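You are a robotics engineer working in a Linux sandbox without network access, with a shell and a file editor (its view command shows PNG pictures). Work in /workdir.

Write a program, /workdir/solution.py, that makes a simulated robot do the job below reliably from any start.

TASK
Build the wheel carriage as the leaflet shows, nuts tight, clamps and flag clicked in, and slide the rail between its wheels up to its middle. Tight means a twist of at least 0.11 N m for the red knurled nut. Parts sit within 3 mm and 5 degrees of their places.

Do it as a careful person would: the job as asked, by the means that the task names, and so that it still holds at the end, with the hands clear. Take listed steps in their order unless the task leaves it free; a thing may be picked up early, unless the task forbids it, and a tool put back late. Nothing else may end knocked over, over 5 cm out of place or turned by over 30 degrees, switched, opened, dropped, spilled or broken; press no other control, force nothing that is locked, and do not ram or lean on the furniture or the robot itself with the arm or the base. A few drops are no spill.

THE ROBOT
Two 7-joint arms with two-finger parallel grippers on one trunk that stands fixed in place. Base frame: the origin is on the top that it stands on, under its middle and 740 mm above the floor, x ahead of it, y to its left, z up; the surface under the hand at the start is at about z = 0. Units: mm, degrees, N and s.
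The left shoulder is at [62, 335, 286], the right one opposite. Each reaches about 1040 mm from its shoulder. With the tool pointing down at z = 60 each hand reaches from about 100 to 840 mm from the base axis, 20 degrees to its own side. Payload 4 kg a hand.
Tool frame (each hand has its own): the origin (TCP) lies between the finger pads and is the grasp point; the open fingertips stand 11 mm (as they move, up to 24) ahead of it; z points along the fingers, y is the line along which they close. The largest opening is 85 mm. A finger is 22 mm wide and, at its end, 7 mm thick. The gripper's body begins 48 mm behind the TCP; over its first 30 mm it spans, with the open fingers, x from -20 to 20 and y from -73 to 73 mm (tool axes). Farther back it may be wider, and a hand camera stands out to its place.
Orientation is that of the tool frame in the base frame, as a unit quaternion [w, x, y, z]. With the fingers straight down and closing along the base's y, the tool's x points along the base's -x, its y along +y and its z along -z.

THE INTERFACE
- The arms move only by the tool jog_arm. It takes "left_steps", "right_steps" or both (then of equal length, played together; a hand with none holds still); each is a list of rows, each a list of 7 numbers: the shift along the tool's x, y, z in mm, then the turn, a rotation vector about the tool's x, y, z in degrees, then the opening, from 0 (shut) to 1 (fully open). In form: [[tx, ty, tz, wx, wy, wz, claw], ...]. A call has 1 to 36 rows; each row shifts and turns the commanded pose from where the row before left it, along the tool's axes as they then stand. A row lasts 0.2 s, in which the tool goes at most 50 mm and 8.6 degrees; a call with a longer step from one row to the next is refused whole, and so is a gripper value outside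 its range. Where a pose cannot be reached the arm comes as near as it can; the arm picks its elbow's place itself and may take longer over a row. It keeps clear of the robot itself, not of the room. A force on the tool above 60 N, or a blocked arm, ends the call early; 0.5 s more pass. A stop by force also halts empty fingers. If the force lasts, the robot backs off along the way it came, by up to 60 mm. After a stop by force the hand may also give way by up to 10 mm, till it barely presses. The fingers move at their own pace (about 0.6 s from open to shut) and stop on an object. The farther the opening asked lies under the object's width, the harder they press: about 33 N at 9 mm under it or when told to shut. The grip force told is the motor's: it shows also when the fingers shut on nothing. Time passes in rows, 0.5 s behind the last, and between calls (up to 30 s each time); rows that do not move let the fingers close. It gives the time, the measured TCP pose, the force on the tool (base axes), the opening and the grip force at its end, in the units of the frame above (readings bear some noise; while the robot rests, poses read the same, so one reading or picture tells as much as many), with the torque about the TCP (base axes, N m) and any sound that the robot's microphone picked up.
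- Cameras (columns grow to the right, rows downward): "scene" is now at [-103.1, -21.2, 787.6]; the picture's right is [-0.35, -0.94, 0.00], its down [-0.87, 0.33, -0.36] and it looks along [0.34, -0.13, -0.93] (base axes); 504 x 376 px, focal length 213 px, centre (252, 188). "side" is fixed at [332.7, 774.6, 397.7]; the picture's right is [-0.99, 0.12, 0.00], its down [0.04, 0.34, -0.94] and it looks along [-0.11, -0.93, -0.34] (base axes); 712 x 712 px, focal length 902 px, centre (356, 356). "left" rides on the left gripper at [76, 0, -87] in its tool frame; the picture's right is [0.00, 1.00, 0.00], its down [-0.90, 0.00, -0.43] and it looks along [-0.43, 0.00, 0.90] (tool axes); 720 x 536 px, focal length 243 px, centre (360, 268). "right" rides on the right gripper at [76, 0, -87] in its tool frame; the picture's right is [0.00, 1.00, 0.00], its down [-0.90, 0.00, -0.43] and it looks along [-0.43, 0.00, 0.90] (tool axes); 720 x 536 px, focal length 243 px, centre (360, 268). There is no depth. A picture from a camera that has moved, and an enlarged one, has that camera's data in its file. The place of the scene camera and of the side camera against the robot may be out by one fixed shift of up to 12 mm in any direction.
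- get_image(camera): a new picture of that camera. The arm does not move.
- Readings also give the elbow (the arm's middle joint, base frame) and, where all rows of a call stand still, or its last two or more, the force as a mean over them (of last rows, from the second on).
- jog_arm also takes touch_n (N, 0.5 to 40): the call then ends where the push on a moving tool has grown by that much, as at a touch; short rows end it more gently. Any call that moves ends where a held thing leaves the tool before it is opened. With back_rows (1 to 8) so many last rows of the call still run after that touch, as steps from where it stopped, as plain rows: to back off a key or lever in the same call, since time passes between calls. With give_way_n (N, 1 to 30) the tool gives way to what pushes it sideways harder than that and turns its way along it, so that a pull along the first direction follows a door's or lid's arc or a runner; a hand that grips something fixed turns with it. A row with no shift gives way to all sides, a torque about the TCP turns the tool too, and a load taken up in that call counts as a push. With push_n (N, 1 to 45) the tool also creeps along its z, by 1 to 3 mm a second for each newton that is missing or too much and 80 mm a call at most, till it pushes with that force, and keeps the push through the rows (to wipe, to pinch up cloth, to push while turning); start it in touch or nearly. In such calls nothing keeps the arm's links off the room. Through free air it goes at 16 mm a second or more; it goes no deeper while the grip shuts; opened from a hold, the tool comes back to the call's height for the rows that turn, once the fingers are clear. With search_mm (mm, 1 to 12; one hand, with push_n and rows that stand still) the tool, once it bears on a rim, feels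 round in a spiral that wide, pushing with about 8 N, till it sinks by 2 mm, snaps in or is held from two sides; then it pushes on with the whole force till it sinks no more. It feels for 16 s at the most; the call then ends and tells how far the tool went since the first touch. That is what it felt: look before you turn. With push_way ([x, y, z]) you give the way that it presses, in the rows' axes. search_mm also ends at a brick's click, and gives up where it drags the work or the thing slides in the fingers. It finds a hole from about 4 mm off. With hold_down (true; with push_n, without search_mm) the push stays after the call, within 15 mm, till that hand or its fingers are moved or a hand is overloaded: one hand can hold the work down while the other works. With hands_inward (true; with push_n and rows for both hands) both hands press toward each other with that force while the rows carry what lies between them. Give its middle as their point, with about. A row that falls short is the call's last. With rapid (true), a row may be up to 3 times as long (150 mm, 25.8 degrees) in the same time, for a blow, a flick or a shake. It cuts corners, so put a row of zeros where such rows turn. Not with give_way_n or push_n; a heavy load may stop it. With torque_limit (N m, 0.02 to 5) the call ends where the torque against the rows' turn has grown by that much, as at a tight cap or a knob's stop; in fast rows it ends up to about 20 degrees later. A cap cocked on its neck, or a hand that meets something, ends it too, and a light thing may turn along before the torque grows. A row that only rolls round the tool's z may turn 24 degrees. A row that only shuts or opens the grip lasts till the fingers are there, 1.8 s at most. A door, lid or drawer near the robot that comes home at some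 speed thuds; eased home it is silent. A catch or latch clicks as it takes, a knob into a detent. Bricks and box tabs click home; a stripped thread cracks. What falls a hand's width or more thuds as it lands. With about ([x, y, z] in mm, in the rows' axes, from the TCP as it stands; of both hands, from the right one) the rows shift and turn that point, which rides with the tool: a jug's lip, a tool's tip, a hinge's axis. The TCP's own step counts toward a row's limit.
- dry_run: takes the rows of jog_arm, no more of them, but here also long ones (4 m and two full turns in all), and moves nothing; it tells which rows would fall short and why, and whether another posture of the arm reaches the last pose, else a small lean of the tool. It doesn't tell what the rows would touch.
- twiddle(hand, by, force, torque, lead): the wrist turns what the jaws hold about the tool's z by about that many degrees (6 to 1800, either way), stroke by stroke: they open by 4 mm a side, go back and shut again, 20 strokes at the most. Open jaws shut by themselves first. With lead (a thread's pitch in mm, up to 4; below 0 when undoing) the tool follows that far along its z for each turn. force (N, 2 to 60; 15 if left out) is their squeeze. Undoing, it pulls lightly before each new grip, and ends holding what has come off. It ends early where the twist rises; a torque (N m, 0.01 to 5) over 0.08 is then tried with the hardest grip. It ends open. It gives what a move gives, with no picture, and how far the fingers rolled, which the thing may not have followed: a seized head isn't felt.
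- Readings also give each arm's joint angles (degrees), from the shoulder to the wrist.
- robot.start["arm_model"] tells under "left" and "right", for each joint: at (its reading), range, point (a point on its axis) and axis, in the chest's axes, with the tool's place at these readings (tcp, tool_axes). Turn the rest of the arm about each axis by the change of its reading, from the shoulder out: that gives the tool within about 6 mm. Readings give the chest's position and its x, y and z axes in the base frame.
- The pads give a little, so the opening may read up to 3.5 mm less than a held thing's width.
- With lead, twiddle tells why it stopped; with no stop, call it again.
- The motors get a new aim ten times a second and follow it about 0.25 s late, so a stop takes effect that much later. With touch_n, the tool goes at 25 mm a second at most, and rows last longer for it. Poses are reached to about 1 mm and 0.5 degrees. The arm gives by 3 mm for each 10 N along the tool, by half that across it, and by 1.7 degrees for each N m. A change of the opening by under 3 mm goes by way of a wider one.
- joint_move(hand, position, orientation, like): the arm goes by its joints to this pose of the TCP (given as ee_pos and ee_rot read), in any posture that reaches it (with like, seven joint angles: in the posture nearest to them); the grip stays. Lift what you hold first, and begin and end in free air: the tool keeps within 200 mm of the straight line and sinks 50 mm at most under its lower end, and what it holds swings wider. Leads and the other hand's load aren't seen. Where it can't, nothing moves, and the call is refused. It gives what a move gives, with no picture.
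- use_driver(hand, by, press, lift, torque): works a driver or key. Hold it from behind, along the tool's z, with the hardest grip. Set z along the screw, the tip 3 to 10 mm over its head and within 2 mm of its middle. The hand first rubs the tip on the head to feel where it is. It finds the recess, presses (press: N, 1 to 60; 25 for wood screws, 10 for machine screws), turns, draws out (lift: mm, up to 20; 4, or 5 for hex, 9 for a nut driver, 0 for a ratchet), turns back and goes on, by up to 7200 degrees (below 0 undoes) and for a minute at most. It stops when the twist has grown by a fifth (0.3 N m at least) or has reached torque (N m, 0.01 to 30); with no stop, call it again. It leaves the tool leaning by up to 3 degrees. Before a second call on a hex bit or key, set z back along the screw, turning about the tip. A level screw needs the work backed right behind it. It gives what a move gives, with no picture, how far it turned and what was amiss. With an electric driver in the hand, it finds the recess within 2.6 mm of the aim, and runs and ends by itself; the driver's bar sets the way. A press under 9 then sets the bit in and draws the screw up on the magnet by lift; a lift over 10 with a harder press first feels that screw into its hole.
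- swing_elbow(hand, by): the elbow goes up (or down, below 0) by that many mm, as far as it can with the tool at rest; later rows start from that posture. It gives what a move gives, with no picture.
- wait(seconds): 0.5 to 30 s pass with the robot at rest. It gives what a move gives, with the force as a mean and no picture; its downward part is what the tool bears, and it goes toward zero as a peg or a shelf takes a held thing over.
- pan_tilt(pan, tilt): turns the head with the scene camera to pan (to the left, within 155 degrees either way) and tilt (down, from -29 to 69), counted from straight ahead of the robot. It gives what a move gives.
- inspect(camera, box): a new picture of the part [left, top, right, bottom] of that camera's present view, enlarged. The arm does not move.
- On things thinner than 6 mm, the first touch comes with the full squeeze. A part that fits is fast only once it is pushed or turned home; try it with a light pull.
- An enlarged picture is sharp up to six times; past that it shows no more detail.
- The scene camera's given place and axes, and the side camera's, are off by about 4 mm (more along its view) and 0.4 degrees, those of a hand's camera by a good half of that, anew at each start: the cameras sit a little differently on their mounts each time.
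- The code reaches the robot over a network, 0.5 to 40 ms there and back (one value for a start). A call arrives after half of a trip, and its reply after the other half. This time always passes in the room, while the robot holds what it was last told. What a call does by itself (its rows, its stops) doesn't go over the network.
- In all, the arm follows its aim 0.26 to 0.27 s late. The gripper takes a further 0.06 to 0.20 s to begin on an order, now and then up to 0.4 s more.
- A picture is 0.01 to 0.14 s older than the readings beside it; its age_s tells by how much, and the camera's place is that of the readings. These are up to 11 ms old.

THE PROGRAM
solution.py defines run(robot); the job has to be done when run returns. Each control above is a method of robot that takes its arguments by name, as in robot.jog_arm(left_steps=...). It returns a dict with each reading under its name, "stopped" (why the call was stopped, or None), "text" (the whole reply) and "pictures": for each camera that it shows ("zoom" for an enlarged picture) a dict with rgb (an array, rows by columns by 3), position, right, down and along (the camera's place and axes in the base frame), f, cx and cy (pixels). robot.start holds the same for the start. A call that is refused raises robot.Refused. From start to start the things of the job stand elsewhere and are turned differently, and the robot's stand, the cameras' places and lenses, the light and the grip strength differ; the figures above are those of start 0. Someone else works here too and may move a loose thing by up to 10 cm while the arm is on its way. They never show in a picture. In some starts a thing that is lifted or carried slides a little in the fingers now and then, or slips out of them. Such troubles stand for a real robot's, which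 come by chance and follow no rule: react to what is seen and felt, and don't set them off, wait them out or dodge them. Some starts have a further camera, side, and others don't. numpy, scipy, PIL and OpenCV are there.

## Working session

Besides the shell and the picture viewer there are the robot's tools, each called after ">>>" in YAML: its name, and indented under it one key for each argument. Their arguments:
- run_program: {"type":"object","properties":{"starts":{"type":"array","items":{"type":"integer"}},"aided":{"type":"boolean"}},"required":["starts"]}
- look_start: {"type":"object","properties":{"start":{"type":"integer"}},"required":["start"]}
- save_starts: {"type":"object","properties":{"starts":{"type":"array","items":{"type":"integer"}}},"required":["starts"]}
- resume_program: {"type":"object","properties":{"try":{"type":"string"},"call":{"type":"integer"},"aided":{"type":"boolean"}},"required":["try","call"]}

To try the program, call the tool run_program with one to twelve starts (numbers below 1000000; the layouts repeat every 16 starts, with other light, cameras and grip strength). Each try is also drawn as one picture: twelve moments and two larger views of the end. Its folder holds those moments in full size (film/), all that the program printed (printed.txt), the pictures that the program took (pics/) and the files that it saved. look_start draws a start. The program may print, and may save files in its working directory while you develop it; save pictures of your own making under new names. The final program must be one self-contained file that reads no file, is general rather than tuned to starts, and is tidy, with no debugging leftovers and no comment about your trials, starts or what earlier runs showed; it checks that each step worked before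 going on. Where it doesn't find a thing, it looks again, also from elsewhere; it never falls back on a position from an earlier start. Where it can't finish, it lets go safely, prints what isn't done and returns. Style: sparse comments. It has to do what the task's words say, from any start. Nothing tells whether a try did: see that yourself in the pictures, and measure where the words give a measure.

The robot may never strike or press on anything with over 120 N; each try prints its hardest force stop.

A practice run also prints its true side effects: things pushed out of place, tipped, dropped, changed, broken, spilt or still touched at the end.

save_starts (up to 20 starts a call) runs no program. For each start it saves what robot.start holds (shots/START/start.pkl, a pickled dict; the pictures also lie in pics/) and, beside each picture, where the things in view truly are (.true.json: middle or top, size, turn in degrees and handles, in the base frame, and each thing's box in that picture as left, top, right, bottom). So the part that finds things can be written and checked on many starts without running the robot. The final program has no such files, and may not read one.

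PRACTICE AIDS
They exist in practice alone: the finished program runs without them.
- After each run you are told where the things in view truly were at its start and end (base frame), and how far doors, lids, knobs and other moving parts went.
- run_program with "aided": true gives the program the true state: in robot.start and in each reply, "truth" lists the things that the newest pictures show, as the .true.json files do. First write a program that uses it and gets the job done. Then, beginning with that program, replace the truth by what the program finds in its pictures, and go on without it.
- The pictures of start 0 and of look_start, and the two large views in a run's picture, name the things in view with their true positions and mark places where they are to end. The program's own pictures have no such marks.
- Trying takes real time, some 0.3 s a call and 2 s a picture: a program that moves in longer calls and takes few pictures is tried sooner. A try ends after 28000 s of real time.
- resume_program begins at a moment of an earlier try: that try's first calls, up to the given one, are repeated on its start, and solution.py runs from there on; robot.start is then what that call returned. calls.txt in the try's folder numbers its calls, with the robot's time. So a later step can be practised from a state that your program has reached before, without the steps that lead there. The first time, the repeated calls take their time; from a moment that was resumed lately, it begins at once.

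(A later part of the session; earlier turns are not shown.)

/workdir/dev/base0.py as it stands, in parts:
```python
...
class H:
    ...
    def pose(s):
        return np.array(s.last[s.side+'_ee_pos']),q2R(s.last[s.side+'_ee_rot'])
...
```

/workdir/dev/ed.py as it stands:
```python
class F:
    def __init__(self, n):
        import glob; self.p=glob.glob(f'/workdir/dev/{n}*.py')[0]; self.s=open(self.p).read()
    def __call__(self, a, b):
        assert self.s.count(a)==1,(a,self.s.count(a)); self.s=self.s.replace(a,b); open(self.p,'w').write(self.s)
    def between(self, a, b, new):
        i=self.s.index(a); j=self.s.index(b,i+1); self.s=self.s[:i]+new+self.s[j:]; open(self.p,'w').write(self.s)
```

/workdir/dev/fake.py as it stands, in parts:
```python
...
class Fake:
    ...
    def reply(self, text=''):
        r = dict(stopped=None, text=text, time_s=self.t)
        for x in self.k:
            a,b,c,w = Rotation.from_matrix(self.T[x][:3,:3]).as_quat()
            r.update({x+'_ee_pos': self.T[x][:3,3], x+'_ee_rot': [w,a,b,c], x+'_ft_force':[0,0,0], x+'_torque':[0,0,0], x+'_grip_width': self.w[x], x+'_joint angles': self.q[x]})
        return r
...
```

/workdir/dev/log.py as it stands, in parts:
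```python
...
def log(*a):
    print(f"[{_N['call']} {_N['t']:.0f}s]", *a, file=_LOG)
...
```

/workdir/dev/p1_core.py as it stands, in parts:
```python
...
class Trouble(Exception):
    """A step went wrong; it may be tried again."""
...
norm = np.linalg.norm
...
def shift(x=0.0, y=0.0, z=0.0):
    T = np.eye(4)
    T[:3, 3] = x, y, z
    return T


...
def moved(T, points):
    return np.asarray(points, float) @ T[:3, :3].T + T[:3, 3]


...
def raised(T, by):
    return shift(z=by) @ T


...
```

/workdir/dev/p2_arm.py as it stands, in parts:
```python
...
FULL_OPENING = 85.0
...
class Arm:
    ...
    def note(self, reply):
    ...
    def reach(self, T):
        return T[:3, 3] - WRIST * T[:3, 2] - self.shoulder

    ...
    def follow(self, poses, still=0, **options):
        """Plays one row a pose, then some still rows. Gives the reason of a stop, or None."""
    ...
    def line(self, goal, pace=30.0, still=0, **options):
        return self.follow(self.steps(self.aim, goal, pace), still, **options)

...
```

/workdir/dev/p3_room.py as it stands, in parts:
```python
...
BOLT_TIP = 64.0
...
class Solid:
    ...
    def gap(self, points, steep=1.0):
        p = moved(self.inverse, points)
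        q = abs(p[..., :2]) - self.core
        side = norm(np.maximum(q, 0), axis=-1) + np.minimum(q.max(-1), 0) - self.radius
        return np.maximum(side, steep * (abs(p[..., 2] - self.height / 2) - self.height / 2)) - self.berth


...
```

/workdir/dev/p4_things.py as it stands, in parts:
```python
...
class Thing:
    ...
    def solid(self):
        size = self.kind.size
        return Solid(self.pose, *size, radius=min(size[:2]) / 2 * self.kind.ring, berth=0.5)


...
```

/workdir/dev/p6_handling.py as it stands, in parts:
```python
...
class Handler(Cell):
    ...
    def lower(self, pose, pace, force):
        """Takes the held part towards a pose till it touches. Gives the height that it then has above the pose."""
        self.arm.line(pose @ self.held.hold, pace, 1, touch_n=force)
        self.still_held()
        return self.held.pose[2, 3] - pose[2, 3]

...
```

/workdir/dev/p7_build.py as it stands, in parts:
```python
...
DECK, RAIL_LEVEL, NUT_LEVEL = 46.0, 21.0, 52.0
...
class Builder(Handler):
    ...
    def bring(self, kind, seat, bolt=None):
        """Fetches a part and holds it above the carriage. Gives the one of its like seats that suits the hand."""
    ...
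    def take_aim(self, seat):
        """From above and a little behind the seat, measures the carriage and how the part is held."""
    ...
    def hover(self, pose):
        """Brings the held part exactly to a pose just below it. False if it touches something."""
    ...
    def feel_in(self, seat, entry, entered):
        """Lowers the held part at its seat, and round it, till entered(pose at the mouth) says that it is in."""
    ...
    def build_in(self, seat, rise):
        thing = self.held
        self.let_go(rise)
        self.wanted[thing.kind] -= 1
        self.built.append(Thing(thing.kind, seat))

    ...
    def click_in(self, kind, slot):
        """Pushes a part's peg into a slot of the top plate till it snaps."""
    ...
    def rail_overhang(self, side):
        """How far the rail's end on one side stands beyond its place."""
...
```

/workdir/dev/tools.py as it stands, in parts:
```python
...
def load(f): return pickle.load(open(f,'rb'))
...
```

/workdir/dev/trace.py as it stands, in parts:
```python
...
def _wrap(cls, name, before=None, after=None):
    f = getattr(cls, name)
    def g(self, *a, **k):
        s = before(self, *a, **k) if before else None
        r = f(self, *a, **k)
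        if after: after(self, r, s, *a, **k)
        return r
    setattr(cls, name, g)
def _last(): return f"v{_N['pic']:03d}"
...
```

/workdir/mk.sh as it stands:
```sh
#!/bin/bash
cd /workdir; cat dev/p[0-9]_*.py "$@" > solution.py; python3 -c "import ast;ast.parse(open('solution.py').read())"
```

View /workdir/v/a.png

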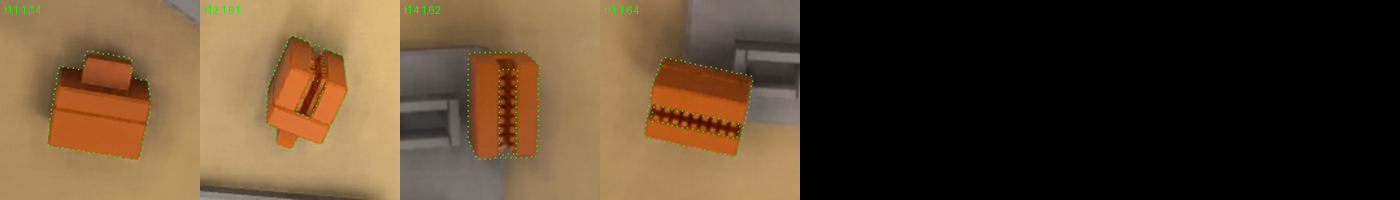

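```bash
cd /workdir; grep -v " go " runs/021_start43/log.txt | sed -n 1,75p | cut -c1-220; tail -5 runs/022_start43/calls.txt; ls runs/022_start43 | head -30
```

```text
[461 0s] ===== _click sensor flag (0, 18.56) real 1702
[463 1112s] jump left True [ 14.  25. -56. 111.  26.  56.  82.] [ 53.  15.  -2. 113.   1.  51. 108.]
[469 1118s] examine v002 True flag [ 368.  -249.2   21.4] tilt 0 yaw 84 sc 2.40
[472 1123s] best left price 1.7 [ 368.  -249.2   39.2] yaw -96 swing 0 open 26 of 12
[476 1130s] picked v003 sensor flag w 11.9 11.9 hold [-0.9  0.  17.5] r [-0.   0.1 -0. ]
[479 1133s] best left price 0.9 [263.7   8.1  78.5] yaw -89 swing 0 open None of 2
[481 1134s] hold v004 moved [-0.4  0.1  0. ] 0.0deg w 11.9 shares [0.88] pres 0.38
[481 1134s] carriage v004 [0.2 0.1] -0.7deg [0.95]
[482 1137s] lower to 55.0 f6: +-0.7 side [ 1.6 -0. ] F [-0.7  0.6  0.5] 
[483 1138s] lower to 55.0 f6: +-0.4 side [ 1.2 -1.2] F [-0.1 -0.4 -0.5] 
[485 1141s] lower to 47.0 f5: +4.6 side [ 0.1 -0.4] F [-0.1  0.7  1. ] STOP
[485 1141s] POKE -1.6 -1.6 [-1.2 -1.5  5.6] r [-0.3  0.1 -0. ] F [-0.1  0.7  1. ] w 11.9
[487 1142s] lower to 55.0 f6: +-0.1 side [-1.1  0.8] F [ 0.2 -0.2 -0.1] 
[488 1143s] lower to 55.0 f6: +-0.2 side [-0.1  0.2] F [ 0.4 -0.2 -0.1] 
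[490 1146s] lower to 47.0 f5: +4.5 side [-0.4 -0.3] F [-0.4 -0.2  1.2] STOP
[490 1146s] POKE -1.6 -0.8 [-1.3 -1.2  5.5] r [ 0.2  0.1 -0. ] F [-0.4 -0.2  1.2] w 11.9
[492 1148s] lower to 55.0 f6: +0.3 side [1.  0.7] F [ 0.2  0.4 -0.6] 
[493 1149s] lower to 55.0 f6: +0.2 side [ 0.9 -0.3] F [-0.4  0.  -0.1] 
[495 1152s] lower to 47.0 f5: +4.5 side [0.  0.1] F [-0.4  0.6  0.5] STOP
[495 1152s] POKE -1.6 0 [-1.7  0.   5.5] r [ 0.2  0.1 -0. ] F [-0.4  0.6  0.5] w 11.9
[497 1153s] lower to 55.0 f6: +-0.1 side [-0.6  0. ] F [-0.2 -0.7 -0.1] 
[498 1154s] lower to 55.0 f6: +1.2 side [0.3 0.1] F [ 0.6 -0.2 -0.4] 
[500 1157s] lower to 47.0 f5: +0.5 side [-0.6 -0.5] F [-0.1  0.3  0.9] 
[500 1157s] POKE -1.6 0.8 [-1.1  0.2  1.5] r [ 0.2 -0.3 -0. ] F [-0.1  0.3  0.9] w 11.9
[502 1159s] lower to 55.0 f6: +0.9 side [-0.7 -0.1] F [ 0.5  0.7 -0.8] 
[503 1160s] lower to 55.0 f6: +-0.4 side [-1.   0.1] F [0.1 0.1 0. ] 
[505 1163s] lower to 47.0 f5: +-0.1 side [ 0.3 -0.5] F [ 0.4 -0.6  2.6] 
[505 1163s] POKE -1.6 1.6 [-1.1  1.9  0.9] r [ 0.2 -0.  -0. ] F [ 0.4 -0.6  2.6] w 11.9
[506 1164s] jog_arm heard: snap
[507 1165s] lower to 55.0 f6: +-0.9 side [-0.2  0.4] F [-0.2 -0.2 -1.7] 
[508 1166s] lower to 55.0 f6: +-0.6 side [-0.3 -0.5] F [ 0.4  0.6 -1.6] 
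[510 1169s] lower to 47.0 f5: +2.5 side [-0.5 -0.3] F [-0.1  0.6  0.6] STOP
[510 1169s] POKE -0.8 -1.6 [-0.5 -2.1  3.5] r [-0.2 -0.  -0. ] F [-0.1  0.6  0.6] w 11.9
[512 1171s] lower to 55.0 f6: +-0.3 side [-0.2  0.1] F [-0.2  0.8 -1.8] 
[513 1172s] lower to 55.0 f6: +0.1 side [-0.2  0. ] F [ 1.2  0.1 -1.3] 
[515 1175s] lower to 47.0 f5: +2.8 side [-0.  -0.6] F [-0.8 -0.5 -0.2] STOP
[515 1175s] POKE -0.8 -0.8 [-0.2 -0.8  3.8] r [-0.2 -0.   0.1] F [-0.8 -0.5 -0.2] w 11.9
[517 1176s] lower to 55.0 f6: +-1.2 side [ 0.2 -0.1] F [ 0.7  0.  -1.8] 
[518 1178s] lower to 55.0 f6: +-1.1 side [ 0.2 -0.2] F [ 0.6 -0.3 -1.5] 
[520 1180s] lower to 47.0 f5: +3.1 side [-0.2 -0.9] F [ 0.5  0.7 -1.6] STOP
[520 1180s] POKE -0.8 0 [ 0.1 -0.2  4.1] r [-0.3  0.1 -0. ] F [ 0.5  0.7 -1.6] w 11.9
[522 1182s] lower to 55.0 f6: +-0.4 side [-0.8 -1.8] F [-0.2  0.5 -2.4] 
[523 1183s] lower to 55.0 f6: +-0.8 side [ 0.4 -0.2] F [ 0.8 -0.4 -1.7] 
[525 1186s] lower to 47.0 f5: +3.0 side [-0.5 -1.1] F [ 0.3 -0.7 -1. ] STOP
[525 1186s] POKE -0.8 0.8 [0.3 0.3 4. ] r [-0.2 -0.  -0. ] F [ 0.3 -0.7 -1. ] w 11.9
[527 1188s] lower to 55.0 f6: +-0.0 side [-0.3 -1. ] F [-1.   0.  -1.6] 
[528 1189s] lower to 55.0 f6: +0.2 side [-0.3 -1.2] F [ 0.1  0.  -2.2] 
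[530 1192s] lower to 47.0 f5: +3.3 side [ 0.3 -0.1] F [ 0.3  0.8 -0.8] STOP
[530 1192s] POKE -0.8 1.6 [-0.7  1.9  4.3] r [-0.3  0.1 -0. ] F [ 0.3  0.8 -0.8] w 11.9
[532 1194s] lower to 55.0 f6: +-0.1 side [ 1.  -0.8] F [ 0.4  0.  -2.3] 
[533 1195s] lower to 55.0 f6: +-0.0 side [0.8 0.2] F [ 0.5 -0.7 -2.5] 
[535 1198s] lower to 47.0 f5: +3.3 side [ 0.  -0.5] F [ 0.   0.5 -1.5] STOP
[535 1198s] POKE 0 -1.6 [ 0.5 -1.6  4.3] r [-0.3  0.1 -0. ] F [ 0.   0.5 -1.5] w 11.9
[537 1199s] lower to 55.0 f6: +-2.1 side [ 0.1 -0. ] F [-1.  -0.3 -1.6] 
[538 1200s] lower to 55.0 f6: +0.5 side [ 0.1 -0.3] F [ 1.3  0.5 -2.2] 
[540 1203s] lower to 47.0 f5: +2.8 side [ 0.6 -0.4] F [-0.2  0.   2.4] 
[540 1203s] POKE 0 -0.8 [ 0.4 -0.2  3.8] r [-0.2 -0.  -0. ] F [-0.2  0.   2.4] w 11.9
[542 1205s] lower to 55.0 f6: +1.2 side [-0.9 -0.9] F [ 0.   0.5 -2.3] 
[543 1206s] lower to 55.0 f6: +-0.0 side [-0.9 -0.5] F [ 0.7 -1.1 -2.9] 
[545 1209s] lower to 47.0 f5: +2.2 side [ 1.  -0.6] F [-1.4  1.6  2.6] 
[545 1209s] POKE 0 0 [0.6 1.  3.2] r [-0.2 -0.1 -0. ] F [-1.4  1.6  2.6] w 11.9
[547 1211s] lower to 55.0 f6: +0.4 side [0.8 0.1] F [-0.1 -0.3 -1.4] 
[548 1212s] lower to 55.0 f6: +0.5 side [0.7 0. ] F [ 0.2 -0.1 -2.3] 
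[550 1215s] lower to 47.0 f5: +2.1 side [ 0.4 -1.3] F [-1.6  1.9  1.8] 
[550 1215s] POKE 0 0.8 [1.3 1.2 3.1] r [ 0.3  0.1 -0. ] F [-1.6  1.9  1.8] w 11.9
[552 1217s] lower to 55.0 f6: +1.0 side [ 1.3 -1.1] F [-0.2 -0.5 -1.8] 
[553 1218s] lower to 55.0 f6: +1.0 side [ 0.8 -0.4] F [-0.1 -0.4 -2.4] 
[555 1220s] lower to 47.0 f5: +3.4 side [ 0.4 -0.9] F [-0.9  0.6 -0.7] STOP
[555 1220s] POKE 0 1.6 [0.9 2.  4.4] r [-0.1 -0.  -0. ] F [-0.9  0.6 -0.7] w 11.9
[557 1222s] lower to 55.0 f6: +-0.0 side [-1.2 -1. ] F [ 0.4 -1.  -1.9] 
[558 1223s] lower to 55.0 f6: +0.6 side [-0.2 -1. ] F [-0.9  0.3 -2.1] 
[560 1226s] lower to 47.0 f5: +3.5 side [-0.4  0.8] F [-0.4  0.4 -0.4] STOP
[560 1226s] POKE 0.8 -1.6 [-0.  -2.   4.5] r [-0.2 -0.  -0. ] F [-0.4  0.4 -0.4] w 11.9
[562 1228s] lower to 55.0 f6: +-1.2 side [-1.   0.7] F [ 0.3 -0.3 -2. ] 
[563 1229s] lower to 55.0 f6: +-0.5 side [-0.1  1.2] F [ 0.6  0.5 -1.8] 
664 1345.1 s jog_arm
665 1362.4 s jog_arm
666 1363.4 s jog_arm
667 1365.0 s jog_arm
668 1365.0 s inspect
calls.txt
film
film.png
fits.pkl
log.txt
pics
printed.txt
solution.py
v001.pkl
v002.pkl
v003.pkl
v004.pkl
v005.pkl
v006.pkl
v007.pkl
v008.pkl
v009.pkl
v010.pkl
v011.pkl
v012.pkl
v013.pkl
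v014.pkl
v015.pkl
v016.pkl
```

```bash
cd /workdir; grep -n -E " go |jump|SWING|TROUBLE|dry|REFUSED" runs/021_start43/log.txt | cut -c1-200 | awk 'NR>8' | head -150
```

```text
133:[629 1317s] go left [352.3  47.4 230. ] yaw -90 swing 0 True off [ 0.4 -1.4 -1.8] J [ 49  17   6 101  -2  61  48]
135:[632 1319s] go left [351.7  10.5 105. ] yaw -90 swing 0 True off [-1.1 -1.5 -1.6] J [ 52  31   6 106  -5  42  47]
136:[635 1323s] go left [353.4  25.7 105. ] yaw -180 swing 0 True off [ 1.1  0.  -1.3] J [ 32  32 -20 108  15  42 120]
138:[638 1326s] go left [395.    8.8 230. ] yaw 180 swing 0 True off [-0.9 -0.5 -1.4] J [ 29  26 -21  89  10  66 127]
140:[641 1329s] go left [ 395.2 -221.2  230. ] yaw 180 swing 0 True off [ 0.6 -1.4  0.8] J [ 53  53 -20  39  16  89 115]
142:[644 1332s] go left [ 168.7 -173.8  226.1] yaw 180 swing 12 True off [-1.3  1.4 -0.4] J [ 62  26 -23  93  13  52  92]
144:[647 1334s] go left [175.    8.7 230. ] yaw 180 swing 0 True off [-0.  3. -2.] J [ 48  11 -26 111   6  59 104]
146:[650 1337s] go left [204.9 202.1 219.7] yaw 180 swing 12 True off [-0.5  2.6 -2.1] J [ 27   0 -16 126   2  65 136]
148:[653 1339s] go left [389.6 258.8 230. ] yaw -150 swing 0 True off [-1.2  1.4 -2.7] J [ 15   9   4 112  -1  58 139]
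150:[656 1341s] go left [279.6 143.7 230. ] yaw -150 swing 0 True off [ 1.9 -0.3 -1.3] J [ 32   3  -9 119   1  58 109]
152:[659 1344s] go left [375.7 -11.1 105. ] yaw -150 swing 0 True off [ 0.1 -0.2 -0.1] J [42 35 -8 99  6 46 98]
154:[662 1347s] go left [279.7 -86.3 230. ] yaw -150 swing 0 True off [ 0.2 -0.8  0.2] J [ 55  26 -11  88   5  66  83]
156:[665 1350s] go left [ 267.2 -275.4  222.9] yaw -150 swing 12 True off [-0.6  1.2  1.6] J [ 66  41 -10  65   7  63  75]
158:[668 1355s] go left [  67.  -184.6  167.8] yaw -150 swing 38 True off [1.2 0.6 0.1] J [ 80  22  -9 126   6  -5  57]
160:[671 1358s] go left [ 59.7 -86.4 230. ] yaw -150 swing 0 True off [-0.8  0.1 -1. ] J [84 20 -9 98  3 63 57]
162:[674 1364s] go left [ 59.6 143.6 230. ] yaw -150 swing 0 True off [ 0.1 -0.9 -0.9] J [ 86 -12  -4 132   0  59  61]
164:[675 1364s] go left [-16.9 440.8 214.5] yaw -150 swing 25 False off [  76.6 -298.1   14.6] J [ 86 -12  -4 132   0  59  61]
165:[675 1364s] go left [-71.  385.7 211.1] yaw 60 swing 25 False off [ 130.7 -243.    18. ] J [ 86 -12  -4 132   0  59  61]
167:[678 1371s] SWING left [147. -23. -10. 106.   6. 101. -30.]
169:[681 1374s] SWING left [170. -22.  -5. 106.   7. 104. -54.]
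171:[684 1376s] SWING left [169. -18. -20. 105.   3. 107. -77.]
173:[685 1377s] SWING left [169. -18. -20. 105.   3. 107. -77.]
175:[686 1378s] SWING left [169. -18. -20. 105.   3. 107. -77.]
177:[687 1379s] SWING left [169. -18. -20. 105.   3. 107. -77.]
178:[687 1379s] go left [-48.7 458.5 197.8] yaw -90 swing 25 False off [   1.9 -112.5  204.3] J [169 -18 -20 105   3 107 -77]
180:[688 1380s] SWING left [169. -18. -20. 105.   3. 107. -77.]
182:[689 1381s] SWING left [169. -18. -20. 105.   3. 107. -77.]
184:[690 1382s] SWING left [169. -18. -20. 105.   3. 107. -77.]
186:[691 1383s] SWING left [169. -18. -20. 105.   3. 107. -77.]
188:[692 1384s] SWING left [169. -18. -20. 105.   3. 107. -77.]
190:[693 1385s] SWING left [169. -18. -20. 105.   3. 107. -77.]
191:[693 1385s] go left [-18.8 402.3 225.1] yaw 150 swing 25 False off [-28.  -56.3 177. ] J [169 -18 -20 105   3 107 -77]
193:[694 1386s] SWING left [169. -18. -20. 105.   3. 107. -77.]
195:[695 1387s] SWING left [169. -18. -20. 105.   3. 107. -77.]
197:[696 1388s] SWING left [169. -18. -20. 105.   3. 107. -77.]
199:[697 1389s] SWING left [169. -18. -20. 105.   3. 107. -77.]
201:[698 1390s] SWING left [169. -18. -20. 105.   3. 107. -77.]
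203:[699 1391s] SWING left [169. -18. -20. 105.   3. 107. -77.]
204:[699 1391s] go left [-88.3 418.1 195.3] yaw -0 swing 25 False off [ 41.5 -72.1 206.8] J [169 -18 -20 105   3 107 -77]
205:[699 1391s] go left [130.6 232.7 165.7] yaw 90 swing 38 False off [-177.4  113.3  236.4] J [169 -18 -20 105   3 107 -77]
207:[700 1392s] SWING left [169. -18. -20. 105.   3. 107. -77.]
209:[701 1393s] SWING left [169. -18. -20. 105.   3. 107. -77.]
211:[702 1394s] SWING left [169. -18. -20. 105.   3. 107. -77.]
213:[703 1395s] SWING left [169. -18. -20. 105.   3. 107. -77.]
215:[704 1396s] SWING left [169. -18. -20. 105.   3. 107. -77.]
217:[705 1397s] SWING left [169. -18. -20. 105.   3. 107. -77.]
218:[705 1397s] go left [100.  556.5 400. ] yaw 80 swing 0 False off [-146.8 -210.5    2.1] J [169 -18 -20 105   3 107 -77]
220:[706 1398s] SWING left [169. -18. -20. 105.   3. 107. -77.]
222:[707 1398s] SWING left [169. -18. -20. 105.   3. 107. -77.]
224:[708 1399s] SWING left [169. -18. -20. 105.   3. 107. -77.]
226:[709 1400s] SWING left [169. -18. -20. 105.   3. 107. -77.]
228:[710 1401s] SWING left [169. -18. -20. 105.   3. 107. -77.]
230:[711 1402s] SWING left [169. -18. -20. 105.   3. 107. -77.]
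231:[711 1402s] go left [192.  518.4 400. ] yaw 55 swing 0 False off [-238.8 -172.4    2.1] J [169 -18 -20 105   3 107 -77]
233:[712 1403s] SWING left [169. -18. -20. 105.   3. 107. -77.]
235:[713 1404s] SWING left [169. -18. -20. 105.   3. 107. -77.]
237:[714 1405s] SWING left [169. -18. -20. 105.   3. 107. -77.]
239:[715 1406s] SWING left [169. -18. -20. 105.   3. 107. -77.]
241:[716 1407s] SWING left [169. -18. -20. 105.   3. 107. -77.]
243:[717 1408s] SWING left [169. -18. -20. 105.   3. 107. -77.]
244:[717 1408s] go left [259.3 445.  400. ] yaw 30 swing 0 False off [-306.1  -99.     2.1] J [169 -18 -20 105   3 107 -77]
246:[718 1409s] SWING left [169. -18. -20. 105.   3. 107. -77.]
248:[719 1410s] SWING left [169. -18. -20. 105.   3. 107. -77.]
250:[720 1410s] SWING left [169. -18. -20. 105.   3. 107. -77.]
252:[721 1412s] SWING left [169. -18. -20. 105.   3. 107. -77.]
254:[722 1412s] SWING left [169. -18. -20. 105.   3. 107. -77.]
256:[723 1413s] SWING left [169. -18. -20. 105.   3. 107. -77.]
257:[723 1413s] go left [290.1 330.  400. ] yaw 0 swing 0 False off [-336.9   16.     2.1] J [169 -18 -20 105   3 107 -77]
258:[727 1420s] jump left True [144. -28.  23. 107.  20.  98. -34.] [ 92. -23.  -1. 107.   7.  90.  -5.]
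259:[729 1423s] go left [268.6 232.8 400. ] yaw -25 swing 0 True off [-0.1  1.2 -0.5] J [ 69 -15  31 100   8  93 -14]
260:[731 1426s] jump left True [ 69. -16.  31. 100.   8.  93. -14.] [ 26. -12.   1. 100.   0.  92.  -0.]
261:[735 1438s] jump right True [-14. -42. -38. 118. -50.  89.  42.] [ 83. -20.  -1. 119.  -6.  54. -18.]
262:[737 1441s] go right [ 51.7 190.1 159.3] yaw 120 swing 38 True off [-0.1  0.1 -1.5] J [ 84  24  -7 125  -4  -6  35]
264:[739 1441s] dry right_steps right hand would fall short: row 14, 15, 19, 20, 21, 22, 23 (row 14: the arm would meet the other arm; short by 19.0 mm and 2.0 degrees; no clear posture reaches the la
265:[740 1441s] dry right_steps right hand would fall short: row 14, 15, 19, 20, 21, 22, 23 (row 14: the arm would meet the other arm; short by 19.0 mm and 2.0 degrees; no clear posture reaches the la
266:[741 1441s] dry right_steps right hand would fall short: row 14, 15, 19, 20, 21, 22, 23 (row 14: the arm would meet the other arm; short by 19.0 mm and 2.0 degrees; no clear posture reaches the la
267:[741 1441s] go right [252.6 278.5 219.1] yaw 120 swing 12 False off [-201.   -88.3  -61.3] J [ 84  24  -7 125  -4  -6  35]
268:[742 1441s] dry right_steps right hand would fall short: row 20, 21, 22, 23, 24, 26, 27, 28, 29, 30, 31 (row 20: the arm would meet the other arm; short by 16.0 mm and 6.0 degrees; no clear postur
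269:[743 1441s] dry right_steps right hand would fall short: row 20, 21, 22, 23, 24, 26, 27, 28, 29, 30, 31 (row 20: the arm would meet the other arm; short by 16.0 mm and 6.0 degrees; no clear postur
270:[744 1441s] dry right_steps right hand would fall short: row 20, 21, 22, 23, 24, 26, 27, 28, 29, 30, 31 (row 20: the arm would meet the other arm; short by 16.0 mm and 6.0 degrees; no clear postur
271:[744 1441s] go right [267.  332.  230.9] yaw -150 swing 12 False off [-215.4 -141.8  -73.1] J [ 84  24  -7 125  -4  -6  35]
272:[747 1452s] go right [179.9 265.8 204.1] yaw -0 swing 25 True off [1.5 0.4 0.9] J [ 91  30  18  92 -14  34 -68]
274:[749 1452s] dry right_steps right hand would fall short: row 2, 3, 4, 5, 6, 7, 8 (row 2: the arm would meet the other arm; short by 24.0 mm and 2.0 degrees; no clear posture reaches the last pose 
275:[750 1452s] dry right_steps right hand would fall short: row 2, 3, 4, 5, 6, 7, 8 (row 2: the arm would meet the other arm; short by 24.0 mm and 2.0 degrees; no clear posture reaches the last pose 
276:[751 1452s] dry right_steps right hand would fall short: row 5, 6, 7, 8, 9 (row 5: the arm would meet the other arm; short by 34.0 mm and 2.0 degrees; no clear posture reaches the last pose from h
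277:[751 1452s] go right [380.5 268.3 220.7] yaw 0 swing 12 False off [-199.1   -2.1  -15.7] J [ 91  30  18  92 -14  34 -68]
278:[752 1452s] dry right_steps right hand would fall short: row 3, 4, 5, 6, 7, 8, 9, 10, 11 (row 3: the arm would meet the other arm; short by 3.0 mm and 1.0 degrees; no clear posture reaches the las
279:[753 1452s] dry right_steps right hand would fall short: row 3, 4, 5, 6, 7, 8, 9, 10, 11 (row 3: the arm would meet the other arm; short by 3.0 mm and 1.0 degrees; no clear posture reaches the las
280:[754 1452s] dry right_steps right hand would fall short: row 6, 7, 8, 9, 10, 11, 12, 13, 14, 15, 16, 17 (row 6: the arm would meet the other arm; short by 17.0 mm and 7.0 degrees; no clear posture
281:[754 1452s] go right [420.6 228.5 217.9] yaw 90 swing 12 False off [-239.2   37.7  -12.9] J [ 91  30  18  92 -14  34 -68]
282:[755 1452s] dry right_steps right hand would fall short: row 3, 4, 5, 6, 7, 8, 9, 10, 11 (row 3: the arm would meet the other arm; short by 21.0 mm and 6.0 degrees; no clear posture reaches the la
283:[756 1452s] dry right_steps right hand would fall short: row 3, 4, 5, 6, 7, 8, 9, 10, 11 (row 3: the arm would meet the other arm; short by 21.0 mm and 6.0 degrees; no clear posture reaches the la
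284:[757 1452s] dry right_steps right hand would fall short: row 5, 6, 7, 8, 9, 10, 11, 12, 13, 16 (row 5: the arm would meet the other arm; short by 9.0 mm and 2.0 degrees; no clear posture reaches t
285:[757 1452s] go right [400.  302.2 229. ] yaw -60 swing 12 False off [-218.6  -36.   -24. ] J [ 91  30  18  92 -14  34 -68]
286:[758 1452s] dry right_steps right hand would fall short: row 5, 6, 7, 8, 9, 10, 11, 12, 13, 14, 15, 16 (row 5: the arm would meet the other arm; short by 10.0 mm and 6.0 degrees; another posture o
287:[759 1452s] dry right_steps right hand would fall short: row 5, 6, 7, 8, 9, 10, 11, 12, 13, 14, 15, 16 (row 5: the arm would meet the other arm; short by 10.0 mm and 6.0 degrees; another posture o
288:[760 1452s] dry right_steps right hand would fall short: row 7, 8, 9, 10, 11, 12, 13, 14, 15, 16, 17, 18, 19, 20, 21 (row 7: the arm would meet the other arm; short by 8.0 mm and 5.0 degrees; anot
289:[760 1452s] go right [460.  267.5 229.3] yaw 180 swing 12 False off [-278.6   -1.3  -24.3] J [ 91  30  18  92 -14  34 -68]
290:[764 1464s] jump right True [  80.  -45.   28.  108.   18.  105. -108.] [-24. -23.   0. 107.  -7.  97. -33.]
291:[766 1466s] go right [ 100.  -556.5  400. ] yaw -80 swing 0 True off [-1.7  0.1  0.2] J [-33 -16  33 100   9  93 -15]
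292:[768 1470s] jump right True [-33. -16.  33. 100.   9.  93. -15.] [-78. -12.   2. 100.   0.  92.  -0.]
293:[770 1472s] go left [404.9 308.8 230. ] yaw 0 swing 0 True off [-0.8 -0.2 -1.8] J [ 14  10  13 111  -2  59  -1]
295:[773 1477s] go left [ 380.2 -250.9  220.6] yaw -0 swing 12 True off [-0.7  0.6  0.5] J [ 62  44   2  58  -1  66 -61]
297:[776 1484s] go left [204.9 202.5 219.8] yaw -179 swing 12 True off [-0.7  1.2 -1.2] J [  9   1 -34 125   2  66 134]
299:[780 1494s] go left [377.3 205.6 230. ] yaw 124 swing 0 True off [-1.2 -1.5 -0.1] J [  19   10   -2  111    0   59 -145]
301:[783 1497s] go left [356.  -31.2 230. ] yaw 91 swing 0 True off [ 0.5 -0.5 -0.5] J [  40   26  -15   88    7   67 -148]
303:[786 1500s] go left [ 334.  -255.2  230. ] yaw 58 swing 0 True off [-0.6 -1.8 -0.7] J [  60   54  -18   38   14   90 -129]
305:[789 1503s] go left [  94.5 -194.4  228.3] yaw 31 swing 12 True off [-1.4  0.7  1.7] J [  68   28  -29   90   19   55 -133]
307:[792 1505s] go left [117.3 -27.2 230. ] yaw 64 swing 0 True off [-1.6  0.6 -2. ] J [  62   14  -23  108    6   60 -151]
309:[793 1505s] TROUBLE no sensor flag is to be found
311:[797 1510s] go left [100.4 -11.3 230. ] yaw 30 swing 0 True off [-0.6  0.2  0.3] J [  58   12  -29  110    7   59 -121]
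313:[800 1512s] go left [  94.  -193.6  228.1] yaw 30 swing 12 True off [-1.1  0.2 -0.3] J [  69   28  -27   90   17   54 -131]
315:[803 1515s] go left [ 320.5 -241.2  230. ] yaw 30 swing 0 True off [ 1.5 -0.9 -0.7] J [  57   51  -23   45   18   87 -104]
317:[806 1518s] go left [320.4 -11.2 230. ] yaw 30 swing 0 True off [1.3 0.6 0.1] J [ 32  24 -29  95  12  65 -94]
319:[809 1520s] go left [348.1   2.2 105. ] yaw 30 swing 0 True off [ 0.6  0.6 -0.6] J [ 32  35 -25 104  19  45 -96]
320:[812 1524s] go left [337.2  -2.3 105. ] yaw 90 swing 0 True off [-0.7 -0.7  0.3] J [  44   32   -8  106    6   43 -146]
322:[815 1527s] go left [328.1 -32.4 230. ] yaw 60 swing 0 True off [-0.7 -0.7  0. ] J [  42   24  -17   91    7   65 -120]
324:[818 1529s] go left [350.9   1.4 105. ] yaw 60 swing 0 True off [-1.4 -0.8  0.6] J [  38   33  -15  104   12   44 -119]
325:[823 1537s] jump left True [ 16.  34. -50.  96.  28.  64. -26.] [49. 25. -1. 98.  1. 58. -1.]
326:[825 1542s] go left [344.5 -12.  105. ] yaw -180 swing 0 True off [-0.1 -0.6 -0.5] J [ 29  37 -32 102  26  48 106]
328:[828 1546s] go left [389.6 258.8 230. ] yaw -150 swing 0 True off [-0.8  0.4  1.2] J [-15  11 -32 111   7  60 131]
330:[831 1548s] go left [199.8 221.8 223.6] yaw -150 swing 12 True off [ 0.2  1.3 -0.4] J [ -3  -2 -41 126   1  67 111]
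332:[834 1552s] jump left True [ -3.  -2. -41. 126.   1.  67. 111.] [ 27.  -2. -13. 127.   2.  67. 109.]
333:[836 1554s] go left [279.6 143.7 230. ] yaw -150 swing 0 True off [0.6 1.  1.1] J [ 28   3 -13 119   1  58 109]
335:[839 1557s] go left [375.1 -10.5 105. ] yaw -150 swing 0 True off [-1.7  0.9 -0.4] J [ 40  35 -12 100  10  46  94]
337:[842 1559s] go left [409.7   9.5 230. ] yaw -150 swing 0 True off [-0.2  1.6  0.5] J [ 33  27 -14  87   7  67 102]
339:[845 1562s] go left [279.7 -86.3 230. ] yaw -150 swing 0 True off [-0.1 -0.1 -1.2] J [ 52  27 -16  87   8  67  81]
341:[848 1564s] go left [ 267.2 -275.4  222.9] yaw -150 swing 12 True off [-0.5 -0.8 -0.7] J [ 64  42 -14  64  10  64  73]
343:[851 1570s] go left [  67.  -184.6  167.8] yaw -150 swing 38 True off [ 1.2 -0.2 -0.8] J [ 81  22  -7 126  12  -6  52]
345:[854 1572s] go left [ 59.7 -86.4 230. ] yaw -150 swing 0 True off [ 0.5  0.3 -0.8] J [ 80  20 -14  98   5  63  55]
347:[857 1578s] go left [ 59.6 143.6 230. ] yaw -150 swing 0 True off [-1.1  0.8  0.7] J [ 80 -12  -8 132  -2  60  63]
349:[858 1578s] go left [-16.9 440.8 214.5] yaw -150 swing 25 False off [  75.4 -296.4   16.2] J [ 80 -12  -8 132  -2  60  63]
351:[861 1586s] SWING left [148. -22. -28. 106.   3. 106.  90.]
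353:[864 1590s] SWING left [150.  -6. -54. 108.   2. 100.  98.]
354:[866 1592s] go left [-71.  385.7 211.1] yaw 60 swing 25 True off [-1.   1.4 -0.8] J [159  12 -59 126  11  73  74]
357:[868 1592s] SWING left [159.  12. -59. 126.  11.  73.  74.]
358:[868 1592s] go left [224.9 324.1 230. ] yaw 60 swing 0 False off [-297.    63.   -19.6] J [159  12 -59 126  11  73  74]
360:[869 1594s] SWING left [159.  12. -59. 126.  11.  73.  74.]
362:[872 1598s] SWING left [167. -27. -27. 107.  -4. 112. 137.]
364:[873 1599s] SWING left [175. -25. -24. 107.  -3. 112. 131.]
366:[874 1600s] SWING left [175. -25. -24. 107.  -3. 112. 132.]
368:[875 1601s] SWING left [175. -25. -24. 107.  -3. 112. 132.]
370:[876 1602s] SWING left [175. -25. -24. 107.  -3. 112. 132.]
372:[877 1603s] SWING left [175. -25. -24. 107.  -3. 112. 132.]
373:[877 1603s] go left [210.2 378.7 230. ] yaw -30 swing 0 False off [-195.6    6.8  172.3] J [175 -25 -24 107  -3 112 132]
375:[878 1604s] SWING left [175. -25. -24. 107.  -3. 112. 132.]
377:[879 1605s] SWING left [175. -25. -24. 107.  -3. 112. 132.]
379:[880 1606s] SWING left [175. -25. -24. 107.  -3. 112. 132.]
381:[881 1607s] SWING left [175. -25. -24. 107.  -3. 112. 132.]
383:[882 1608s] SWING left [175. -25. -24. 107.  -3. 112. 132.]
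```

```bash
cd /workdir; python3 - <<'E'
import re,glob,numpy as np
for f in sorted(glob.glob('runs/0[12]*/log.txt')):
    n=0
    for l in open(f):
        m=re.search(r'hold v\d+ moved \[(.*?)\] (.*?)deg',l)
        if m:
            n+=1
            v=np.array(m[1].split(),float)
            if np.linalg.norm(v)>0.9 or float(m[2])>1: print(f[5:16],l.strip()[:150])
        if 'TROUBLE' in l and '021' not in f: print(f[5:16],l.strip()[:150])
    if n: print(f,n)
E
```

```text
runs/019_start17/log.txt 13
019_start21 [192 273s] hold v032 moved [-0.1 -1.1 -0. ] 0.0deg w 24.1 shares [0.61, 0.59, 0.28, 0.23] pres 0.61
019_start21 [225 315s] TROUBLE the round spacer is not between the fingers
019_start21 [241 334s] TROUBLE the round spacer is not between the fingers
019_start21 [251 347s] TROUBLE the round spacer is not between the fingers
019_start21 [261 360s] TROUBLE the round spacer is not between the fingers
019_start21 [271 372s] TROUBLE the round spacer is not between the fingers
019_start21 [281 384s] TROUBLE the round spacer is not between the fingers
runs/019_start21/log.txt 7
019_start25 [226 306s] TROUBLE the round spacer cannot be brought to its place
019_start25 [227 309s] TROUBLE the round spacer cannot be brought to its place
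019_start25 [228 310s] TROUBLE the round spacer cannot be brought to its place
019_start25 [229 311s] TROUBLE the round spacer cannot be brought to its place
019_start25 [230 312s] TROUBLE the round spacer cannot be brought to its place
019_start25 [231 313s] TROUBLE the round spacer cannot be brought to its place
019_start25 [232 314s] TROUBLE the round spacer cannot be brought to its place
019_start25 [233 315s] TROUBLE the round spacer cannot be brought to its place
019_start25 [234 316s] TROUBLE the round spacer cannot be brought to its place
019_start25 [235 317s] TROUBLE the round spacer cannot be brought to its place
019_start25 [236 318s] TROUBLE the round spacer cannot be brought to its place
019_start25 [237 319s] TROUBLE the round spacer cannot be brought to its place
runs/019_start25/log.txt 10
019_start28 [152 205s] hold v031 moved [ 0.1 -1.   0. ] 0.0deg w 23.9 shares [0.9] pres 0.78
runs/019_start28/log.txt 11
020_start33 [499 1170s] hold v078 moved [-0.1 -0.9  0. ] 0.0deg w 12.0 shares [0.7] pres 0.26
020_start33 [564 1266s] hold v089 moved [-0.1  1.4 -3. ] 0.3deg w 20.3 shares [0.25, 0.71, 0.69, 0.7] pres 0.87
runs/020_start33/log.txt 21
020_start41 [117 171s] TROUBLE the round spacer is not between the fingers
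020_start41 [220 294s] hold v042 moved [ 0.1 -0.9  0.2] 8.9deg w 12.0 shares [0.3, 0.43, 0.32, 0.45] pres 0.32
020_start41 [401 1026s] TROUBLE the nut is not tight on the plate
020_start41 [442 1162s] hold v072 moved [ 0.4 -1.2 -0. ] 0.0deg w 12.0 shares [0.63, 0.67, 0.57, 0.58] pres 0.16
020_start41 [515 1270s] hold v083 moved [ 0.1  0.8 -3.9] 0.8deg w 20.1 shares [0.2, 0.83, 0.83, 0.81] pres 0.92
runs/020_start41/log.txt 18
020_start43 [525 1225s] TROUBLE the sensor flag does not go in
020_start43 [591 1318s] hold v083 moved [ 0.1 -1.2  1.5] 5.5deg w 19.9 shares [0.68, 0.83, 0.34, 0.4] pres 0.84
020_start43 [602 1337s] TROUBLE the belt clamp cannot be reached
020_start43 [610 1351s] TROUBLE the belt clamp cannot be reached
020_start43 [624 1376s] TROUBLE the belt clamp cannot be reached
020_start43 [632 1390s] TROUBLE the belt clamp cannot be reached
020_start43 [646 1415s] TROUBLE the belt clamp cannot be reached
020_start43 [654 1430s] TROUBLE the belt clamp cannot be reached
runs/020_start43/log.txt 28
020_start44 [244 312s] TROUBLE the round spacer is not between the fingers
020_start44 [368 557s] TROUBLE the nut is not tight on the plate
020_start44 [384 780s] TROUBLE the nut is not tight on the plate
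020_start44 [460 927s] TROUBLE the red knurled nut does not go in
020_start44 [527 998s] TROUBLE the red knurled nut does not go in
020_start44 [594 1070s] TROUBLE the red knurled nut does not go in
020_start44 [649 1157s] TROUBLE the nut is not tight on the plate
020_start44 [662 1186s] TROUBLE the nut is not tight on the plate
020_start44 [677 1204s] TROUBLE the nut is not tight on the plate
020_start44 [690 1217s] TROUBLE the nut is not tight on the plate
020_start44 [703 1230s] TROUBLE the nut is not tight on the plate
020_start44 [716 1243s] TROUBLE the nut is not tight on the plate
runs/020_start44/log.txt 25
runs/021_start43/log.txt 4
022_start43 [481 1134s] hold v004 moved [-0.9  0.5 -0. ] 0.0deg w 12.4 shares [0.75, 0.66, 0.65, 0.43] pres 0.38
022_start43 [668 1365s] TROUBLE no snap
runs/022_start43/log.txt 5
```

```bash
cd /workdir; python3 - <<'E'
exec(open('dev/ed.py').read())
f=F('p2')
f('''        self.parked = False
        self.opening = FULL_OPENING''','''        self.parked = self.snapped = False
        self.opening = FULL_OPENING''')
f('''        self.reply = reply
''','''        self.reply = reply
        self.snapped |= "snap" in reply["text"]
''')
f('''        return joints, min(distance - 246, 725 - distance, 113 - abs(j6), 165 - abs(j7))''',
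'''        return joints, min(distance - 246, 725 - distance, norm(reach[:2]) - 125, 135 - abs(azimuth), 113 - abs(j6), 165 - abs(j7))''')
f('''    def unwind(self):''','''    def load(self):
        """The weight that the tool bears."""
        self.note(self.robot.wait(seconds=1))
        return -self.force[2]

    def unwind(self):''')
f=F('p6')
f('''        return [moved(self.jig, [u, v, 0]) for u, v in cells]
''','''        points = [moved(self.jig, [u, v, 0]) for u, v in cells]
        return [p for p in points if not wider or p[0] > 50 and min(solid.gap(p) for solid in self.trunk) > 50]
''')
f=F('p7')
f.between('''    def click_in(''','''    def enter_rail''','''    def click_in(self, kind, slot):
        """Feels a part's peg into a slot of the top plate till it snaps. A part that is fast would lift the carriage."""
        seat = self.bring(kind, shift(*slot, DECK))
        arm = self.arm
        for force in (12, 18, 25):
            self.take_aim(seat)
            mouth = raised(arm.carriage @ seat, 6)
            if not self.hover(raised(mouth, 3)):
                break
            arm.snapped, free = False, arm.load()
            self.lower(raised(mouth, -2), 1, 3)
            if not arm.snapped:
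                arm.follow([arm.aim] * 3, push_n=force, search_mm=4, push_way=(-arm.aim[2, :3]).tolist())
                arm.load()
            if not arm.snapped:
                arm.line(raised(arm.aim, 6), 2)
                if arm.load() > free + 1.2 or arm.snapped:
                    arm.line(raised(arm.aim, -6), 1, 1, touch_n=4)
                    arm.snapped = True
            if arm.snapped:
                self.carriage_height = 78
                return self.build_in(seat, 45)
            arm.line(raised(arm.aim, 10), 5)
        raise Trouble(f"the {kind.name} does not click in")

''')
f('''    def feel_in(self, seat, entry, entered):
        """Lowers the held part at its seat, and round it, till entered(pose at the mouth) says that it is in."""''','''    def feel_in(self, seat):
        """Lowers the held part above its seat, and round it, till it slips over the bolt's tip."""''')
f('''raised(self.arm.carriage @ seat, entry - seat[2, 3])
            if self.hover(raised(mouth, 3)) and entered(mouth):''','''raised(self.arm.carriage @ seat, BOLT_TIP - seat[2, 3])
            if self.hover(raised(mouth, 3)) and self.lower(raised(mouth, -6), 1.5, 6) < 2.5:''')
f('''self.feel_in(seat, BOLT_TIP, lambda mouth: self.lower(raised(mouth, -6), 1.5, 6) < 2.5)''','''self.feel_in(seat)''')
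E
cat > dev/x7.py <<'E'

def _rail(c, r, s, side):
    log('overhang', _last(), side, r, [(t['centre'], t['yaw'], t['tilt'], t['foot_top_z']) for t in c.robot.truth or [] if t['name'] in ('slotted rail', 'top plate')])
_wrap(Builder, 'rail_overhang', after=_rail)
_wrap(Builder, 'enter_rail', after=lambda c, r, s: c.rail_overhang(np.sign(c.built[-1].pose[0, 3])))
E
cat >> dev/trace.py <<'E'
_wrap(Arm, 'load', after=lambda a, r, s: log('load', r, a.snapped))
E
python3 -c "
import pickle
print(pickle.load(open('shots/0/start.pkl','rb')).keys())"
./mk.sh dev/log.py dev/trace.py dev/resume.py dev/x7.py
```

```text
dict_keys(['stopped', 'text', 'time_s', 'left_ee_pos', 'left_ee_rot', 'left_ft_force', 'left_torque', 'left_grip_width', 'left_grasp_force', 'left_joint angles', 'left_elbow', 'right_ee_pos', 'right_ee_rot', 'right_ft_force', 'right_torque', 'right_grip_width', 'right_grasp_force', 'right_joint angles', 'right_elbow', 'chest position', 'chest axes', 'head pan, tilt', 'pictures', 'arm_model'])
```

>>> resume_program:
  try: "020_start43"
  call: 461
  aided: true

```text
start 43: the program ran to its end; ended at 1652 s after 410 calls; force stops 0; side effects: none; picture: runs/023_start43/film.png
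truly, at the start (base frame, mm): round spacer middle [254.0, -108.0, 5.0], turned -107.0 degrees; guide wheel middle [268.0, 113.0, 5.0], turned 113.0 degrees; round spacer middle [277.0, 163.0, 5.0], turned -10.0 degrees; round spacer middle [276.0, 308.0, 5.0], turned -95.0 degrees; guide wheel middle [353.0, 181.0, 5.0], turned -117.0 degrees; round spacer middle [205.0, 116.0, 5.0], turned 49.0 degrees; guide wheel middle [322.0, 234.0, 5.0], turned -90.0 degrees; round spacer middle [436.0, 188.0, 5.0], turned -179.0 degrees; hex spacer middle [105.0, 35.0, 5.0], turned -6.0 degrees; top plate middle [356.0, -164.0, 18.0], turned -96.0 degrees; slotted rail middle [427.0, 43.0, 10.0], turned -87.0 degrees; red knurled nut middle [127.0, -78.0, 6.0], turned -93.0 degrees; red knurled nut middle [197.0, -95.0, 6.0], turned 15.0 degrees; red knurled nut middle [149.0, -221.0, 6.0], turned 20.0 degrees; belt clamp middle [334.0, -227.0, 16.0], turned -96.0 degrees; belt clamp middle [287.0, -253.0, 7.0], turned 77.0 degrees
truly, at the end (base frame, mm): round spacer middle [266.0, 32.0, 21.0], turned -162.0 degrees; guide wheel middle [223.0, 9.0, 31.0], turned -45.0 degrees; round spacer middle [266.0, 32.0, 41.0], turned -78.0 degrees; guide wheel middle [266.0, -12.0, 31.0], turned -27.0 degrees; round spacer middle [266.0, -13.0, 21.0], turned 63.0 degrees; guide wheel middle [266.0, 32.0, 31.0], turned -72.0 degrees; hex spacer middle [223.0, 9.0, 21.0], turned -30.0 degrees; top plate middle [244.0, 9.0, 49.0], turned -90.0 degrees; slotted rail middle [244.0, 12.0, 29.0], turned -89.0 degrees; red knurled nut middle [266.0, -13.0, 59.0], turned -87.0 degrees; red knurled nut middle [224.0, 10.0, 59.0], turned 19.0 degrees; red knurled nut middle [266.0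, 31.0, 59.0], turned 27.0 degrees; belt clamp middle [230.0, -20.0, 56.0], turned -91.0 degrees; belt clamp middle [230.0, 38.0, 56.0], turned -89.0 degrees; sensor flag middle [263.0, 9.0, 61.0], turned -90.0 degrees; motor plate middle [20.0, -697.0, 16.0], turned 0.0 degrees
Stopped: the rail does not stay at its middle. Not done: bring the rail to its middle.
871 calls 1652 s; real 528 ['the rail does not stay at its middle', 'the rail does not stay at its middle', 'the rail does not stay at its middle', 'the rail does not stay at its middle', 'the rail does not stay at its middle', 'the rail does not stay at its middle']
```

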